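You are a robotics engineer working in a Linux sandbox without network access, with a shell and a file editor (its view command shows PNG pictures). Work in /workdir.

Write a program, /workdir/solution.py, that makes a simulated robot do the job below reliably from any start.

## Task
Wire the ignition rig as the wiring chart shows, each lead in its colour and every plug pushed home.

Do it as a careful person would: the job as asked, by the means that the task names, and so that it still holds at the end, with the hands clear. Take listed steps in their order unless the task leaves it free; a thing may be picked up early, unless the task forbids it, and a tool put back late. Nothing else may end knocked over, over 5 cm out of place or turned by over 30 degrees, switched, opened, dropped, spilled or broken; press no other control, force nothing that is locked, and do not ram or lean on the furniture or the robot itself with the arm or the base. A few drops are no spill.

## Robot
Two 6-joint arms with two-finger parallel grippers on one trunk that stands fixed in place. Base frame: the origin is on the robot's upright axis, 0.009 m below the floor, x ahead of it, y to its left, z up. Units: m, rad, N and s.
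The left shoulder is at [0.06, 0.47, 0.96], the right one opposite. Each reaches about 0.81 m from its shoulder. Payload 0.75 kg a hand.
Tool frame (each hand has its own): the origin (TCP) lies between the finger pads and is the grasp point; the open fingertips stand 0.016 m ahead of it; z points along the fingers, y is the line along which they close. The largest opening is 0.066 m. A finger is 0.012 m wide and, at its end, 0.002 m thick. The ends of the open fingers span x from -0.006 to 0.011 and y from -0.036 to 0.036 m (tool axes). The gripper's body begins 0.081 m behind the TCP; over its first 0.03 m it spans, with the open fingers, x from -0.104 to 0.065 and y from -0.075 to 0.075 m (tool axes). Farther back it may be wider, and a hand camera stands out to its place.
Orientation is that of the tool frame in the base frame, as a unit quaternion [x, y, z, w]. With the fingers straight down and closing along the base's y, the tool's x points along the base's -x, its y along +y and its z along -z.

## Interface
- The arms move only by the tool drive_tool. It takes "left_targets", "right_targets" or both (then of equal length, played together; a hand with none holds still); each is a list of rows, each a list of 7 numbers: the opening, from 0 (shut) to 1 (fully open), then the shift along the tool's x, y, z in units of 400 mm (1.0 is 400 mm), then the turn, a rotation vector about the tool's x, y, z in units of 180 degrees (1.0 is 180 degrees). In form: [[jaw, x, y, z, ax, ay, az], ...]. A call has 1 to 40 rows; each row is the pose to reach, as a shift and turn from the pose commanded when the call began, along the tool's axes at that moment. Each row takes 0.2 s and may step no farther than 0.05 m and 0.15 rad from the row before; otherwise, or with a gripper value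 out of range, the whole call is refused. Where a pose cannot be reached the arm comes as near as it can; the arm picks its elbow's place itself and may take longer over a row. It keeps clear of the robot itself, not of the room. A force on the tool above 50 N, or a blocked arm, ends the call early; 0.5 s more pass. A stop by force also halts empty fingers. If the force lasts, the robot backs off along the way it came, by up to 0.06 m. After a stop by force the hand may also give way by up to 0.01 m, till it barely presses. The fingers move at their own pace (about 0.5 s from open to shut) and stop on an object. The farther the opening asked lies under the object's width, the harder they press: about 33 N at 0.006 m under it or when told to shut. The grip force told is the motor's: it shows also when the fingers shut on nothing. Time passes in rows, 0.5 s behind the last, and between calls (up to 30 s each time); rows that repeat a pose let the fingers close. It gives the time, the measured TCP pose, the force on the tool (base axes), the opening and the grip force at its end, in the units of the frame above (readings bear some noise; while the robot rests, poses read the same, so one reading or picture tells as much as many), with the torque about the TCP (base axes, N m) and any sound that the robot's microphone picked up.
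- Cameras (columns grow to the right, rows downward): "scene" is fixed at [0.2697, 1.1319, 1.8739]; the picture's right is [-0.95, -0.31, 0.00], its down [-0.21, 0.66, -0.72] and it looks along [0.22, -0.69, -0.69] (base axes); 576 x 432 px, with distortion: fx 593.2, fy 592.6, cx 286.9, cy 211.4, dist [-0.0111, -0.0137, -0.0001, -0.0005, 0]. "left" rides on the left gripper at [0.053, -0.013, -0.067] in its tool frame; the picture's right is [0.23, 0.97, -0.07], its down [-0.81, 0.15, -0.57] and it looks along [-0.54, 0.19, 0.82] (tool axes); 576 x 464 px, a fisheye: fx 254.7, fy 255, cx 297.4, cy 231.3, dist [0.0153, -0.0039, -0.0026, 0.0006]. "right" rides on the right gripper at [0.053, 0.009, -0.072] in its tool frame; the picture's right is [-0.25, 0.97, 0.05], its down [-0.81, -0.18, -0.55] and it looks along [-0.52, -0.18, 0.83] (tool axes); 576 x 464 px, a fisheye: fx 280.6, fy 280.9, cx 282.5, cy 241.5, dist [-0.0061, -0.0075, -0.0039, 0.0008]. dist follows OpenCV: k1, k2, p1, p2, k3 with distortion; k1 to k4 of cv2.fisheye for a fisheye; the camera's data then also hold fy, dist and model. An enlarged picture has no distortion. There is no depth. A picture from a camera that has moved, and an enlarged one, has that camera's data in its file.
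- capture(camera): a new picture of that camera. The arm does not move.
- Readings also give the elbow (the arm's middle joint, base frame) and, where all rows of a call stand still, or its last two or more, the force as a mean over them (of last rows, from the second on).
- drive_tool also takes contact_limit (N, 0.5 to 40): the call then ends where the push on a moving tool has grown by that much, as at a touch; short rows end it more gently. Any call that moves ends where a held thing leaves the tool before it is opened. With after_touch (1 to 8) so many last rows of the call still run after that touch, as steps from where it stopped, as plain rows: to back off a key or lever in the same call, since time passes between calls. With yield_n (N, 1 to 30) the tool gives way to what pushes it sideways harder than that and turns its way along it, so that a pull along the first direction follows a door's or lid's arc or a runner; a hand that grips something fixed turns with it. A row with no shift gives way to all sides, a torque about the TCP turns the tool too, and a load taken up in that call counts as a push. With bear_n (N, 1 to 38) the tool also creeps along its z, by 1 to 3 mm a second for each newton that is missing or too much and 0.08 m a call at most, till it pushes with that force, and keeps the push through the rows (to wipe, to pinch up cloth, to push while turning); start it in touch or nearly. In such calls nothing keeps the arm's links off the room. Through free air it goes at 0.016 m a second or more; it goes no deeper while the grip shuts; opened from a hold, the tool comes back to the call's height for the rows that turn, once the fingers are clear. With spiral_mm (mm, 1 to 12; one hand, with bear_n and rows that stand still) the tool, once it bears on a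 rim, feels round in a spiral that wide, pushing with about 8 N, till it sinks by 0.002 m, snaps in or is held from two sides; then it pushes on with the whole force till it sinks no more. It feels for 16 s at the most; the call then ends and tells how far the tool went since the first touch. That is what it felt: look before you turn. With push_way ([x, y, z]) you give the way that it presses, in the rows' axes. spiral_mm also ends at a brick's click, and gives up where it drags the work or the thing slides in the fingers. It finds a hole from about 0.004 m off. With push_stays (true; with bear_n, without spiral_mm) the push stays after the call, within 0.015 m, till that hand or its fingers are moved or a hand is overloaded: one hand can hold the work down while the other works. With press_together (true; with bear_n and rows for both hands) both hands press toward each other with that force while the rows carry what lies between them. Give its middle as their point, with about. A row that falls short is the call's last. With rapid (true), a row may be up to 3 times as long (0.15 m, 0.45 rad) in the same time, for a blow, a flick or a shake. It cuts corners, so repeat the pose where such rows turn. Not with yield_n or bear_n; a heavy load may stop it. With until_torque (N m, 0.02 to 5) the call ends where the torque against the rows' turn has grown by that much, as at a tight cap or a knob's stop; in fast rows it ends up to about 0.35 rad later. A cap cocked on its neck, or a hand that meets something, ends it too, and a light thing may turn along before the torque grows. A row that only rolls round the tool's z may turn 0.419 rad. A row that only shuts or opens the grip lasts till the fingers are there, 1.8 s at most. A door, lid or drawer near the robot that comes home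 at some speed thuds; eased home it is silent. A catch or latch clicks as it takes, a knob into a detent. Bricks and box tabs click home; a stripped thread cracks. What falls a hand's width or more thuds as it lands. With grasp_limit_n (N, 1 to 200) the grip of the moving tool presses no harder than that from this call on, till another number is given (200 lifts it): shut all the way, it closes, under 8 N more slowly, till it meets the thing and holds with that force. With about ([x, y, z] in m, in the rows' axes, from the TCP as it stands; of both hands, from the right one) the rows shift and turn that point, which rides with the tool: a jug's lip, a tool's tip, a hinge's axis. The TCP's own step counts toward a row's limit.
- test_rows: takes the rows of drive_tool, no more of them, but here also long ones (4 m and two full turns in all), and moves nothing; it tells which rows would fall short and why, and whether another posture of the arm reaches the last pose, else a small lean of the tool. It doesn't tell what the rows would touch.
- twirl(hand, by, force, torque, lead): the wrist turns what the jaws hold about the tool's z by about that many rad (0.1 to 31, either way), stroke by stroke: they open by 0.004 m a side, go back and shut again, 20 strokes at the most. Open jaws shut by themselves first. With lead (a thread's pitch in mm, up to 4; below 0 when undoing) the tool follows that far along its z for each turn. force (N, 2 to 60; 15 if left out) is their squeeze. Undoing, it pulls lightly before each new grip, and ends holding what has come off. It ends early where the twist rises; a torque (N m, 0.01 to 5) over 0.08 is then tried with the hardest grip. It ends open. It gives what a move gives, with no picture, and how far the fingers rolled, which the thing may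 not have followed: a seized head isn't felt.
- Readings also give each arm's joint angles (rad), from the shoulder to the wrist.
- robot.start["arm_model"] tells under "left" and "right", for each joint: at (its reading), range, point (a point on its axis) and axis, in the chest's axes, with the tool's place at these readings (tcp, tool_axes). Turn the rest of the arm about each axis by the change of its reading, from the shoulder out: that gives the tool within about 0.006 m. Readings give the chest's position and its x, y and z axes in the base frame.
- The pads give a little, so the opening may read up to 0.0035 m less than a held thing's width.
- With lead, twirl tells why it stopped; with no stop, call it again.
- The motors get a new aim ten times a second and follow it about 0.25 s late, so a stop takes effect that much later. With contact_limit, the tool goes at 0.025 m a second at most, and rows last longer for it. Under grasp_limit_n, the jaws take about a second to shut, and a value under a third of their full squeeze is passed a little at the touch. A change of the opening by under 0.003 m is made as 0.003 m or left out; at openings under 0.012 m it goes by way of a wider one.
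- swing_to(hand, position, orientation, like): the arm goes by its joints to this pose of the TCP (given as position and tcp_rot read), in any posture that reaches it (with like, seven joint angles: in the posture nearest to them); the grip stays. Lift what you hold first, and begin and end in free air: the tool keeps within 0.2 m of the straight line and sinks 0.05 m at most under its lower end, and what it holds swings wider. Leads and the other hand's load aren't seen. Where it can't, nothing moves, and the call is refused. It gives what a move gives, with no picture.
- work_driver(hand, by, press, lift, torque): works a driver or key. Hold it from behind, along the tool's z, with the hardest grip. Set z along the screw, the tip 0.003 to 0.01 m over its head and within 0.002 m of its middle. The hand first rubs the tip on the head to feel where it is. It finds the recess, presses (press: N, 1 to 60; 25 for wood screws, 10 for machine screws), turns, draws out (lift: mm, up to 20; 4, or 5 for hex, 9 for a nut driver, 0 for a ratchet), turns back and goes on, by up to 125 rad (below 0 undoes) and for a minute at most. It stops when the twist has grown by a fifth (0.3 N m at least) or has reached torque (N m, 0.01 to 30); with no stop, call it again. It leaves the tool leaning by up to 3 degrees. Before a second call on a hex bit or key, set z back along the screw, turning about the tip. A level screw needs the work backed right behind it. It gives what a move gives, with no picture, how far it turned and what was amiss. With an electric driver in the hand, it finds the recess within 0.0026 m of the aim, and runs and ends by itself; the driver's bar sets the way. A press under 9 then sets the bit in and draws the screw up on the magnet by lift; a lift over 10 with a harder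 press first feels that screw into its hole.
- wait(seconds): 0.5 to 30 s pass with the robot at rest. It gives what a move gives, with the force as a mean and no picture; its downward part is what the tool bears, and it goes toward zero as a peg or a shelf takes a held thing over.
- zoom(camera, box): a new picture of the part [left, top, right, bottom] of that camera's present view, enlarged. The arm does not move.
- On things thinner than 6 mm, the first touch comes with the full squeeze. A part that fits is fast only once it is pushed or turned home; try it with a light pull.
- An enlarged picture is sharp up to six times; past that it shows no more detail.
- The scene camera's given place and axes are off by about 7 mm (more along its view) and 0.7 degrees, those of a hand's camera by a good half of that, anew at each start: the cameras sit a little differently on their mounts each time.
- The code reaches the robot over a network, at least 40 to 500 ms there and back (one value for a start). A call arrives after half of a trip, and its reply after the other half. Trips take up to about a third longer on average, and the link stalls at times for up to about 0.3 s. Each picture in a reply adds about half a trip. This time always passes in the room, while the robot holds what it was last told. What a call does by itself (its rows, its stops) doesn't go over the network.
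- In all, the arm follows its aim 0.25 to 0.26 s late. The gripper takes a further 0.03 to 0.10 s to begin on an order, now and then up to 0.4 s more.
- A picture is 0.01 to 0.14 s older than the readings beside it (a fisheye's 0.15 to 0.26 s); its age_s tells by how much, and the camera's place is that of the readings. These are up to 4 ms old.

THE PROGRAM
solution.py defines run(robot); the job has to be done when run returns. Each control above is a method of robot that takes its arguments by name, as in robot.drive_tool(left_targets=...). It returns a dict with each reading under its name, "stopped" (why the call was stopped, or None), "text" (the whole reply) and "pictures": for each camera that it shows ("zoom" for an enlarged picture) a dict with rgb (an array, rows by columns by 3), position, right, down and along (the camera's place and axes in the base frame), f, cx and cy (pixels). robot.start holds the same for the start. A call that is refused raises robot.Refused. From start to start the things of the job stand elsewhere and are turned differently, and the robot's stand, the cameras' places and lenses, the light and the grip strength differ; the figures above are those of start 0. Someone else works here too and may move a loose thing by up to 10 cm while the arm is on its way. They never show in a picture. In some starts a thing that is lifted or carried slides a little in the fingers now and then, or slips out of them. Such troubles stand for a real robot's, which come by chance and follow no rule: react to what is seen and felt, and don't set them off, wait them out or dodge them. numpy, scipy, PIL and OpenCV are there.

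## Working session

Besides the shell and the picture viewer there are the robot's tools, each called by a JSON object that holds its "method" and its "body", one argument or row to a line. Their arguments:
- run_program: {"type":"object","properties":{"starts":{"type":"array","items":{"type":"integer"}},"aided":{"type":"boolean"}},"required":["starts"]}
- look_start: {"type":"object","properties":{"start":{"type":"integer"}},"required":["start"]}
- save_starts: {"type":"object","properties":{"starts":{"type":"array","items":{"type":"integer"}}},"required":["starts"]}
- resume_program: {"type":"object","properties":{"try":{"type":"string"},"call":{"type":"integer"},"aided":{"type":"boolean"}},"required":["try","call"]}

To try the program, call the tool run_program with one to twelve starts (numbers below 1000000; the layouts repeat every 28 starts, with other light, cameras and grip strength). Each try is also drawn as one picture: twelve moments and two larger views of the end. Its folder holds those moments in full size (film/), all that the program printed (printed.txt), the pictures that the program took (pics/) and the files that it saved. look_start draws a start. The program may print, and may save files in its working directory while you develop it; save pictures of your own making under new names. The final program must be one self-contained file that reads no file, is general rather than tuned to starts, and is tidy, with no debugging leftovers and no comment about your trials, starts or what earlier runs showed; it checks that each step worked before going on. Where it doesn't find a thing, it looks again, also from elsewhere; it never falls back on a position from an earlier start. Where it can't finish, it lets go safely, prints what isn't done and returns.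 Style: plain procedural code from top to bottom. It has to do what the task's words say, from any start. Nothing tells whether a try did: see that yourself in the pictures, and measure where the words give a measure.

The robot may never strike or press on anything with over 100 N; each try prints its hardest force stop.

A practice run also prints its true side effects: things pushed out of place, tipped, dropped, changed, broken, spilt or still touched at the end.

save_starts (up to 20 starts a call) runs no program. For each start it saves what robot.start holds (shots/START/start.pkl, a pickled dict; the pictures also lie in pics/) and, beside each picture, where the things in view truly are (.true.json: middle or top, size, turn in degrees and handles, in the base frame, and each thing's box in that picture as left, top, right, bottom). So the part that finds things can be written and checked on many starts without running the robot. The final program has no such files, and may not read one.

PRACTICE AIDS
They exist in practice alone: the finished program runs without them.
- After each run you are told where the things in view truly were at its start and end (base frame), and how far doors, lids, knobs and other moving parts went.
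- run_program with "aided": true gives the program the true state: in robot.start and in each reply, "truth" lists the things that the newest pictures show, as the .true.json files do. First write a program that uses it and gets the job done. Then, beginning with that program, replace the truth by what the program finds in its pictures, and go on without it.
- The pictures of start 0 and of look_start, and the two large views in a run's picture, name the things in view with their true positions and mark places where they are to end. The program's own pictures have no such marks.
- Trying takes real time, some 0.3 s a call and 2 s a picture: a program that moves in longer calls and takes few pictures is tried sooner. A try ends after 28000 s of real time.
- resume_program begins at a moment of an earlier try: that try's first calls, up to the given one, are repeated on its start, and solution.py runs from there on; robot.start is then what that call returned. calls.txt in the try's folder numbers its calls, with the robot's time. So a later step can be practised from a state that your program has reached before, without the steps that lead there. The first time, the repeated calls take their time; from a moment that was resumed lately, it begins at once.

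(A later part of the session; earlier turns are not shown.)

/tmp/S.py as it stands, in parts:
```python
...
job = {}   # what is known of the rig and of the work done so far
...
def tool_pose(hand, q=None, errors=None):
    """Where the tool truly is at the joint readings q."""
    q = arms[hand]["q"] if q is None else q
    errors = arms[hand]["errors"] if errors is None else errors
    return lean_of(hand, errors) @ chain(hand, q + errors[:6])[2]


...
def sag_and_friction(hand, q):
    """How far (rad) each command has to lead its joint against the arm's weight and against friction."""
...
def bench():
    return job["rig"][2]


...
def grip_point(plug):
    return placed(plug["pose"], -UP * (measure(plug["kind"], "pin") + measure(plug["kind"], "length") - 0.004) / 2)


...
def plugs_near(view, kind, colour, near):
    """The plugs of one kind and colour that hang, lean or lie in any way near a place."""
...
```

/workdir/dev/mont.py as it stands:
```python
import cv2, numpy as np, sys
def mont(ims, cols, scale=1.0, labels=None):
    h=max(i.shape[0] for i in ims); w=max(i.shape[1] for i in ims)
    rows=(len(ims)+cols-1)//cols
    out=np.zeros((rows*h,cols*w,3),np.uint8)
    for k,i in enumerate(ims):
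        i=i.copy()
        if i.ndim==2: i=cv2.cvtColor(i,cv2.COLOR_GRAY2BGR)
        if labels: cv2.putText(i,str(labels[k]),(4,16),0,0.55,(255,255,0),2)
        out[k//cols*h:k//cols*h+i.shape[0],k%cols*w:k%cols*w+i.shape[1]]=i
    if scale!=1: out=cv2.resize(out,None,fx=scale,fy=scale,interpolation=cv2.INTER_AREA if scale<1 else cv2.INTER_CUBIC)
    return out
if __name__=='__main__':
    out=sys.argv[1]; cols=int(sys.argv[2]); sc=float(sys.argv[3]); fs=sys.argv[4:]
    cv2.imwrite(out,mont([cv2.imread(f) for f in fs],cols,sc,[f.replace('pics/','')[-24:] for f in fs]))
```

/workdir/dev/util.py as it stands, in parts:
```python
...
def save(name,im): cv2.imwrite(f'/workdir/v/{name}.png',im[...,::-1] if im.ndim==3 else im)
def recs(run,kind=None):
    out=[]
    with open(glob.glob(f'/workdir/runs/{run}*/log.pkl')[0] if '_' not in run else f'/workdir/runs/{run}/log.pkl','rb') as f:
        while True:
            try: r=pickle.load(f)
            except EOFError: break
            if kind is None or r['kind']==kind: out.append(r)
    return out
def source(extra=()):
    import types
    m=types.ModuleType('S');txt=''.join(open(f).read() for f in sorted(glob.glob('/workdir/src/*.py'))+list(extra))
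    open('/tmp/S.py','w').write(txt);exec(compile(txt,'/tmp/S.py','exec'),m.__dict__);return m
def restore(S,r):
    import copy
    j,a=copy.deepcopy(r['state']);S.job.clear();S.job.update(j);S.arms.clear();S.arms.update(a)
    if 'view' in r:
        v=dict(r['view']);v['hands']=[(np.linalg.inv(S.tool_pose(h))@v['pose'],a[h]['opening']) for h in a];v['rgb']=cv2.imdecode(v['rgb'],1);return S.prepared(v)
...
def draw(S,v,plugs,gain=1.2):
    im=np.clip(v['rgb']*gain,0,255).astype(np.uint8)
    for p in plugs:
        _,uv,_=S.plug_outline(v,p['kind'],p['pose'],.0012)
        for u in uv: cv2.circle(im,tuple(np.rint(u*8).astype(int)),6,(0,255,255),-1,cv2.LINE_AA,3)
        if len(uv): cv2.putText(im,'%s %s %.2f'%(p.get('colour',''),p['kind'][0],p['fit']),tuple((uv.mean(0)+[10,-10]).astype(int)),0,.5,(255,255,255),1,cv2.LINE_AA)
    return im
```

View /workdir/v/views.png

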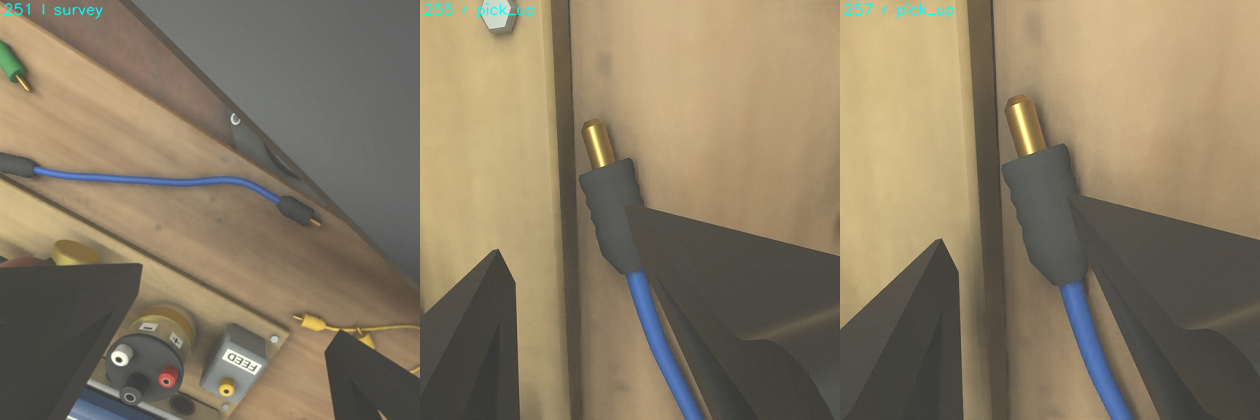

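```bash
cd /workdir/dev; cat > t37.py <<'EOF'
# pick-ups: how far the tool is from its goal after each move near the bench
from util import *
S=source()
for d in sorted(sum([glob.glob('/workdir/runs/%s_start*'%a) for a in sys.argv[1:]],[])):
    run=d.split('/')[-1];on=False;views=0;line=''
    for r in recs(run):
        if r['kind']=='mark':
            if on: print(run[4:],line)
            on=r['name'].startswith('pick_up')
            if on: restore(S,r);h=r['name'].split()[1];views=0;line='%d %s %s:'%(r['n'],h[0],S.job['colour'][0]);trim=None
        if on and r['kind']=='view': views+=1
        if on and r['kind']=='send' and h in r['arms'] and views==2:
            a=r['arms'][h];sag,fr=S.sag_and_friction(h,a['q']);goal=a['command']-sag-a['trim'][0]-(fr+a['trim'][1])*a['going']
            e=(S.tool_pose(h,a['q'])-S.tool_pose(h,goal))[:3,3]*1000
            line+=' %.1f/%.0f'%(np.linalg.norm(e),a['force'][2])
EOF
python t37.py 025 | cut -c6-130
```

```text
142 45 l r: 1.0/5 1.2/4 1.3/4 1.2/4
142 129 l b: 0.8/3 2.4/4 1.1/-6 1.3/0
142 240 l r: 4.0/3 0.4/5 1.7/4 1.3/7 0.9/5
142 265 l r: 1.0/3 1.2/3 0.6/-6 1.9/0 0.6/-4
142 440 r r:
142 456 r r: 1.2/4 1.4/3 1.4/2 2.8/3
142 574 r r: 4.0/2 1.8/3 1.2/3 2.9/-5 1.4/2 2.1/3
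142 743 l y: 1.7/3 0.9/4 2.1/4 1.8/-3 1.6/0
142 829 r g: 3.9/2 2.1/-3 0.4/-4 0.7/-4 1.9/3 1.1/4
143 45 r r: 0.7/3 1.8/3 1.5/-4 0.9/0 1.1/-4
143 149 l r: 1.5/3 0.7/3 1.6/3 0.4/2
143 272 l b: 2.5/3 1.1/-3 0.6/-2 1.0/2 0.3/3
143 355 r r: 12.5/15 13.4/14 13.5/14 12.7/14 1.6/9 0.7/8 2.6/8 2.6/10 2.5/11 2.5/10 2.5/12 2.9/11
143 388 r r: 0.9/4 0.8/5 0.9/4 1.4/3
143 481 l y: 4.0/3 4.2/1 2.2/1 1.2/-1 0.9/-3 1.5/2 1.4/4
143 575 l r: 1.1/4 1.2/3 1.8/4 0.8/4
143 706 r g: 1.6/6 0.9/4 1.3/4 0.3/4
144 45 r r: 2.1/4 1.0/-5 0.6/-4 1.6/2 1.4/2 1.5/-4
144 149 l r: 0.7/3 1.5/2 0.5/-6 0.8/-0
144 264 l b: 1.3/4 0.3/4 1.2/4 0.2/3
144 342 l r: 3.3/4 1.6/-4 1.4/-5 2.8/5 2.2/4 2.0/6 1.2/6
144 529 r r: 1.3/7 0.4/6 2.3/7 2.2/-3 2.1/-4 2.0/5 0.6/6
144 646 l y: 5.4/4 2.0/3 0.6/0 0.6/4 0.1/6
144 764 r g: 0.3/4 1.1/4 1.8/7 0.8/7
145 46 l r: 4.8/9 6.4/7 5.3/7 4.6/9 4.9/11 2.7/10 4.7/10 4.9/10 4.5/10 4.1/13 4.8/11 3.8/12
145 162 l b: 1.1/3 1.4/2 1.4/2 0.6/3
145 245 l r: 0.9/1 0.9/3 1.0/-4 0.5/0 0.4/-5
145 350 r r: 1.7/2 0.8/3 0.6/3 0.3/4
145 463 r r: 1.2/3 0.7/2 1.6/2 0.6/3
145 580 l y: 0.4/3 1.0/3 0.3/2 0.8/3
145 656 r g: 3.7/3 2.8/0 1.4/-4 0.6/-5 0.5/4 0.9/2
147 46 l r: 2.8/6 2.5/4 0.9/4 1.0/4 2.9/7 2.3/7 2.3/7 2.0/-4 0.9/-0
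147 184 l b:
147 206 l b:
147 228 r b: 1.2/2 0.7/4 0.7/2 0.2/4
147 362 l r: 1.2/2 1.0/4 1.5/-5 0.7/-0 1.0/-4
147 465 r r: 0.9/3 0.5/3 2.2/4 0.9/3 0.6/3
147 580 r r: 3.2/3 1.9/-4 1.4/-5 0.7/0 0.8/0
147 763 l y: 1.8/3 2.2/3 1.8/-4 0.5/0
147 841 r g: 1.5/3 1.3/4 0.8/4 0.6/4
149 46 l r: 1.3/4 0.1/3 1.6/3 1.1/3
149 130 l r: 0.9/5 1.0/3 0.1/4 0.1/4
149 231 l b: 1.3/2 0.3/3 1.0/3 0.4/3
149 311 r r: 0.4/3 2.1/3 1.2/-4 0.6/-0
149 458 r r: 1.7/6 0.5/4 2.2/7 2.6/5 2.6/8 2.4/9 2.7/1 1.2/2
149 489 r r: 0.2/3 0.8/4 1.1/-6 0.4/-1
149 652 l y: 1.8/3 1.0/3 0.6/2 0.3/4
149 790 r g: 0.4/4 0.4/3 0.8/6 0.5/5
151 46 l r: 2.0/7 1.2/5 3.4/8 3.3/8 2.9/9 3.3/3 1.9/-3 0.9/-1
151 163 l r: 1.5/5 0.7/5 0.9/5 1.0/6
151 251 r b: 7.5/18 7.4/25 7.3/26 7.4/27 7.6/28 5.8/25 11.6/31 11.6/34 11.5/33 11.5/31 11.3/33
151 285 l b: 1.0/5 1.8/2 3.9/-2 2.1/-3 1.6/-2 0.7/0
151 408 r r: 0.5/2 2.9/2 1.3/-5 0.3/0
151 534 r r: 1.5/4 1.0/4 1.6/4 1.7/2
151 655 r g: 1.6/4 0.7/4 1.1/4 0.7/2
151 896 l y: 1.1/4 1.0/1 0.8/-2 1.5/1
152 45 l r: 2.1/8 2.7/12 3.6/8 2.8/10 1.8/11 1.2/9 3.9/13 3.5/14 3.3/14 2.4/15 2.8/14 2.4/15
152 157 l r: 1.9/5 1.6/3 0.7/4 1.3/4
152 258 l b: 1.7/3 0.8/1 2.5/4 2.8/-6 2.7/3 0.6/3 0.6/4
152 383 r r: 0.9/3 1.8/3 1.1/3 0.7/2
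152 518 r r: 1.7/5 0.7/5 0.8/5 0.7/4
152 644 l y: 5.8/8 5.0/8 4.0/8 2.8/8 2.4/8 2.8/5 1.1/-5 1.0/0
152 768 r g: 2.1/4 1.6/5 0.2/3 1.8/3 0.4/4
154 45 l r: 1.8/9 1.4/8 3.0/12 2.9/13 2.9/14 2.4/15 2.2/15 1.5/17
154 133 l r: 2.3/5 0.5/-0 1.2/-1 1.0/4 1.0/5
154 227 l b: 0.6/3 1.3/2 1.6/-4 0.9/0
154 335 r r: 0.9/2 1.3/3 1.3/-5 0.9/-1
154 454 r r: 1.1/3 2.6/2 0.4/3 2.4/0
154 568 l y: 0.7/4 1.5/2 1.4/3 1.3/2
154 646 r g: 0.3/3 0.9/4 0.5/-0 1.3/1
156 46 l r: 1.9/4 2.0/3 1.6/4 0.9/6
156 133 l r: 1.7/4 1.3/4 1.0/5 0.8/5
156 287 r b: 0.5/4 0.6/3 0.6/3 0.6/3
156 415 r r:
156 431 r r: 0.7/6 0.7/6 0.3/4 0.3/4
156 562 r r: 0.5/3 0.7/2 0.6/-4 0.5/1
156 695 l y: 0.8/4 0.6/4 0.9/3 0.4/6
156 788 r g: 3.5/4 1.4/4 0.9/3 1.1/2 0.7/3
162 45 r r: 2.2/4 0.9/4 0.6/4 1.6/2 1.4/5 0.5/-4
162 146 l r: 1.4/3 0.9/2 1.4/-5 0.5/0
162 272 l b: 1.5/4 1.0/2 0.2/4 0.3/5
162 352 r r: 2.0/7 1.9/5 1.2/4 4.3/11 4.6/12 4.6/3 4.6/7 4.6/10 2.6/7
162 481 l r: 2.0/4 1.7/3 1.4/2 0.6/2
162 521 l r:
162 558 l r:
162 598 l r:
162 712 l r:
162 749 l r:
162 790 l r:
162 948 l r:
162 1115 l r:
162 1197 l r:
162 1225 l y: 0.9/5 0.7/6 1.3/-1 0.9/-0
162 1344 r g: 1.7/8 0.3/6 1.2/8 1.2/8
162 1507 l r:
162 1585 r r:
166 49 l r: 2.5/4 1.2/1 1.5/2 0.8/4 0.8/3
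166 75 l r: 2.0/3 3.1/4 0.8/-3 1.3/0 1.1/-4
166 199 r b: 0.4/3 0.4/3 0.8/2 0.3/3
166 277 l r: 1.7/5 0.8/3 0.6/5 0.3/5
166 325 l r: 1.3/3 0.7/3 0.6/3 0.1/3
166 349 l r: 3.9/3 0.9/-5 1.6/-5 2.6/0 0.9/3 1.9/2 1.0/-4
166 465 r r: 2.0/3 0.4/2 0.7/5 1.0/1
166 592 r r: 1.9/3 0.8/2 3.1/-4 0.9/3 0.5/2
166 707 r g: 0.6/4 0.5/2 0.6/4 0.7/4
166 792 l y: 0.9/5 0.7/4 0.9/4 0.7/4
```

```bash
cd /workdir; sed -n '/^def best_fit/,$p' src/50_plugs.py
```

```text
def best_fit(views, kind, starts, spread, reach):
    """Fit a plug from one start after another, the expected pose first, until it fits well."""
    best = starts[0], 0.0
    for start in starts:
        for view in views:
            T, fit = fit_plug(view, kind, start, spread, reach, starts[0])
            if fit > 0.4:
                T, fit = fit_plug(view, kind, T, spread, 0.001, starts[0])
            miss = gap(starts[0], T)
            fit -= 0.003 * miss @ np.linalg.solve(spread, miss)
            if fit > best[1]:
                best = T, fit
        if best[1] > 0.78:
            break
    return best


def fit_free(view, kind, T, reach):
    """Fit a plug that nothing holds, from several leans and distances, which one view tells least well."""
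    middle = placed(T, -UP * 0.025)
    sight = unit(middle - view["pose"][:3, 3])
    starts = [shifted(leaning, sight * farther) for farther in (0, -0.6 * reach, 0.6 * reach)
              for leaning in pivoted(T, middle, unit(np.cross(T[:3, 2], sight)), (0, -0.12, 0.12))]
    return best_fit([view], kind, starts, spread_of(T, reach, 0.2), reach)


def fit_held(view, hand, T, play, pivot):
    """Fit the plug in a hand, which may have squeezed it narrower and let it slide and pivot between the pads."""
    tool = tool_pose(hand)
    squeezed = dict(view, pose=tool @ np.diag([1, 1 / 0.94, 1, 1]) @ np.linalg.inv(tool) @ view["pose"])
    starts = pivoted(T, placed(tool, PADS), tool[:3, 1], pivot * np.array([0, -0.6, 0.6, -1.2, 1.2, -2, 2]))
    spread = spread_of(np.linalg.inv(tool) @ T, play, (0.03, pivot, 0.03))
    return best_fit([squeezed, view], arms[hand]["holds"]["kind"], starts, spread, 1.5 * np.max(play))
```

```bash
cd /workdir; sed -n '/^def colour_of/,/^def best_fit/p' src/50_plugs.py; grep -n "^def " src/50_plugs.py | head -30
```

```text
def colour_of(view, kind, T):
    """The colour of a plug's lead, or None if the colours are not those of such a plug."""
    end = measure(kind, "length")
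    behind = np.linspace([measure(kind, "pin") + 0.005, end + 0.004], [end - 0.008, end + 0.011], 7)
    rgb = np.median(sample(view["smooth"], pixels(view, placed(T, -UP * behind[..., None]))), axis=0, keepdims=True)
    return next((colour for colour in COLOURS[kind]
                 if has_tint(rgb, colour if kind == "bullet" else "black")[0, 0] and has_tint(rgb, colour)[0, 1]), None)


def turned_view(view, R, f):
    """The same picture as a camera with the axes R and the focal length f would have taken it."""
    rays = np.array([[*((np.array(corner) * view["rgb"].shape[1::-1] - view["centre"]) / view["f"]), 1]
                     for corner in ((0, 0), (0, 1), (1, 0), (1, 1))]) @ view["pose"][:3, :3].T @ R
    corners = np.clip(rays[:, :2] / np.maximum(rays[:, 2:], 0.01), -1.3, 1.3) * f
    columns, rows = np.maximum(np.ptp(corners, axis=0).astype(int), 100)
    grid = np.dstack([*np.meshgrid(np.arange(columns), np.arange(rows)), np.full((rows, columns), f)])
    uv = pixels(view, (grid + [*corners.min(axis=0), 0]) @ R.T + view["pose"][:3, 3])
    rgb = sample(cv2.GaussianBlur(view["rgb"], (0, 0), 0.45 * view["f"] / f), uv)
    turned = prepared(dict(rgb=rgb, f=f, centre=-corners.min(axis=0), pose=pose(R, view["pose"][:3, 3])))
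    turned["field"] *= inside(view, uv)[..., None]
    return turned


def likely_plugs(flat, kind, colours, guesses, count):
    """Slide each guessed pose across a view; gives the plugs that meet the right colours and the most edges."""
    reach = np.array(flat["rgb"].shape[1::-1]) // 2
    lead, body = (np.pad(sum(has_tint(flat["smooth"], name) for name in names), reach[::-1, None]).astype(np.float32)
                  for names in (colours, colours if kind == "bullet" else ["black"]))
    lead, body = cv2.dilate(lead, np.ones((3, 3))), cv2.blur(body, (5, 5)) ** 0.5
    behind = np.array([measure(kind, "pin") + 0.007, measure(kind, "length") - 0.012, measure(kind, "length") + 0.008])
    found = []
    for T in guesses:
        points, tangents = silhouette(kind, placed(np.linalg.inv(T), flat["pose"][:3, 3]), 0.002)
        uv, normals = outline(flat, placed(T, points), tangents @ T[:3, :3].T)
        middle = np.rint(uv.mean(axis=0))
        probes = np.rint(pixels(flat, placed(T, -UP * behind[:, None])) - middle + reach).astype(int)
        if not inside(flat, np.vstack([uv - middle + reach, probes])).all():
            continue
        scores = outline_scores(flat, uv - middle + reach, normals, reach)
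        for mask, (u, v) in zip((body, body, lead), probes):
            scores *= mask[v:v + scores.shape[0], u:u + scores.shape[1]]
        depth = placed(np.linalg.inv(flat["pose"]), placed(T, points.mean(axis=0)))[2]
        for peak in peaks(scores, 0.12, 5, 9):
            found.append((scores[peak[1], peak[0]] * length(uv - middle).mean() ** 0.35, peak,
                          shifted(T, flat["pose"][:3, :2] @ (peak - middle) * depth / flat["f"])))
    chosen = []
    for _, peak, T in sorted(found, key=lambda item: -item[0]):
        if len(chosen) < count and sum(length(peak - other) < 10 for other, _ in chosen) < 3 and not seems_seated(flat, T):
            chosen.append((peak, T))
    return [dict(kind=kind, pose=T) for _, T in chosen]


def grip_point(plug):
    return placed(plug["pose"], -UP * (measure(plug["kind"], "pin") + measure(plug["kind"], "length") - 0.004) / 2)


def refit(view, plug, shift, turn, reach):
    """A plug as it is seen in a view, if its pose was known to within this shift and turn."""
    T, fit = fit_plug(view, plug["kind"], plug["pose"], spread_of(plug["pose"], shift, turn), reach)
    return dict(plug, pose=T, fit=fit)


def refit_freely(view, plug):
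    """A plug that does not fit well may do so when it leans or is farther off."""
    T, fit = fit_free(view, plug["kind"], plug["pose"], 0.015) if plug["fit"] < 0.8 else (None, 0)
    return dict(plug, pose=T, fit=fit) if fit > plug["fit"] + 0.08 else plug


def confirmed(view, candidates, colours):
    """Those of some roughly fitted plugs that are really there, the clearest first."""
    def in_line(a, b):
        return length(np.cross(grip_point(a) - eye, unit(grip_point(b) - eye))) < 0.013

    eye, plugs = view["pose"][:3, 3], []
    for plug in sorted(candidates, key=lambda plug: -plug["fit"]):
        if plug["fit"] > 0.35 and not any(in_line(plug, other) and other["fit"] > 0.8 for other in plugs):
            plug = refit_freely(view, plug)
            plug["colour"] = colour_of(view, plug["kind"], plug["pose"])
            if plug["colour"] in colours and plug["fit"] > max([0.6] + [other["fit"] for other in plugs if in_line(plug, other)]):
                plugs = [other for other in plugs if not in_line(plug, other)] + [plug]
    return sorted(plugs, key=lambda plug: -plug["fit"])


def plugs_on_bench(view, near):
    """The plugs that lie on the bench in a view from above."""
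    eye = view["pose"][:3, 3]
    flat = turned_view(view, axes(-UP, view["pose"][:3, 0]), (eye[2] - bench()) / 0.0015)
    candidates = []
    for kind in PLUGS:
        below = np.array([near[0], near[1], bench() + measure(kind, "radius") - 0.001])
        guesses = [pose(axes(way, UP), below + way * 0.025) for way in heading(np.radians(np.arange(0, 360, 9)))]
        candidates += likely_plugs(flat, kind, COLOURS[kind], guesses, 14)
    return confirmed(view, [refit(view, plug, (0.01, 0.01, 0.005), (0.08, 0.08, 0.2), 0.004) for plug in candidates], LEADS)


def plugs_near(view, kind, colour, near):
    """The plugs of one kind and colour that hang, lean or lie in any way near a place."""
    eye = view["pose"][:3, 3]
    R = axes(near - eye, view["pose"][:3, 0])
    flat = turned_view(view, R, min(length(near - eye) / 0.0014, view["f"]))
    ways = [R @ unit(heading(turn) + UP * away) for turn in np.radians(np.arange(0, 360, 10)) for away in (-0.8, -0.2, 0.5, 1.1)]
    guesses = [pose(axes(way, R[:, 2]), eye + (near - eye) * 1.13 ** k + way * 0.025)
               for way in ways if way[2] < 0.3 for k in range(-4, 4)]
    return confirmed(view, [refit(view, plug, 0.03, 0.3, 0.003) for plug in likely_plugs(flat, kind, [colour], guesses, 16)], [colour])


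def seat_of(socket):
    """The pose of a plug that is home in a socket."""
    return pose(axes(-UP, [1, 0, 0]), on_rig(SOCKETS[socket]) - UP * measure(plug_for(socket), "pin"))


def seems_seated(view, T):
    """Whether what looks like a plug at T may be one that stands in a socket."""
    eye = view["pose"][:3, 3]
    sight = unit(placed(T, -UP * 0.03) - eye)
    return any(length(np.cross(on_rig(SOCKETS[name]) + UP * 0.015 - eye, sight)) < 0.016 for name in job["plugged"])


def pivoted(T, point, axis, angles):
    R = rotation(np.outer(angles, axis))
    return pose(R, point - R @ point) @ T


def best_fit(views, kind, starts, spread, reach):
16:def measure(kind, name):
20:def profile(kind):
29:def silhouette(kind, eye, step):
57:def behind_fingers(view, points):
69:def sunk(points):
75:def plug_outline(view, kind, T, step):
82:def fit_plug(view, kind, T, spread, reach=0.003, expected=None):
104:def spread_of(T, shift, turn):
110:def has_tint(rgb, name):
119:def colour_of(view, kind, T):
128:def turned_view(view, R, f):
142:def likely_plugs(flat, kind, colours, guesses, count):
171:def grip_point(plug):
175:def refit(view, plug, shift, turn, reach):
181:def refit_freely(view, plug):
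187:def confirmed(view, candidates, colours):
202:def plugs_on_bench(view, near):
214:def plugs_near(view, kind, colour, near):
225:def seat_of(socket):
230:def seems_seated(view, T):
237:def pivoted(T, point, axis, angles):
242:def best_fit(views, kind, starts, spread, reach):
259:def fit_free(view, kind, T, reach):
268:def fit_held(view, hand, T, play, pivot):
```

```bash
cd /workdir/dev; cat > t38.py <<'EOF'
# wider search in pick-up views that failed
from util import *
S=source();ims=[]
for a in sys.argv[1:]:
    run,ns=a.split(':');V=[r for r in recs(run,'view') if r['who'][0]=='pick_up']
    for n in map(int,ns.split(',')):
        r=min(V,key=lambda r:abs(r['n']-n));v=restore(S,r)
        P=[p for k in('short','long') for p in S.plugs_near(v,k,'red',r['target'])]
        print(run,r['n'],'target',r['target']-[0,0,S.bench()],[(p['kind'],round(p['fit'],2),(S.grip_point(p)-[0,0,S.bench()]).round(3),p['pose'][:3,2].round(2)) for p in P])
        ims.append(cv2.resize(draw(S,v,P),(300,300),interpolation=cv2.INTER_AREA))
while len(ims)%4: ims.append(ims[0]*0)
save('views',np.vstack([np.hstack(ims[i:i+4]) for i in range(0,len(ims),4)]))
EOF
python t38.py 025_start142:443 025_start156:418 025_start162:561,601,715,752,795,955 | sed 's/array//g; s/np.float64//g'
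```

```text
025_start142 443 target [ 0.5693 -0.4805  0.0115] []
025_start156 418 target [ 0.4366 -0.2092  0.0284] [('long', np.float32(0.99), ([ 0.445, -0.207,  0.01 ]), ([-0.15,  0.99,  0.  ]))]
025_start162 561 target [0.5989 0.386  0.1196] [('short', (0.86), ([0.642, 0.407, 0.148]), ([ 0.55,  0.83, -0.05]))]
025_start162 601 target [0.6024 0.3938 0.114 ] []
025_start162 715 target [0.601  0.3852 0.1143] [('long', (0.6), ([0.649, 0.417, 0.035]), ([-0.44, -0.74, -0.51]))]
025_start162 752 target [0.4574 0.2425 0.2385] []
025_start162 795 target [0.433  0.0477 0.1934] [('short', (0.65), ([0.46 , 0.052, 0.229]), ([ 0.6 , -0.66, -0.44]))]
025_start162 955 target [0.4417 0.0437 0.1875] []
```

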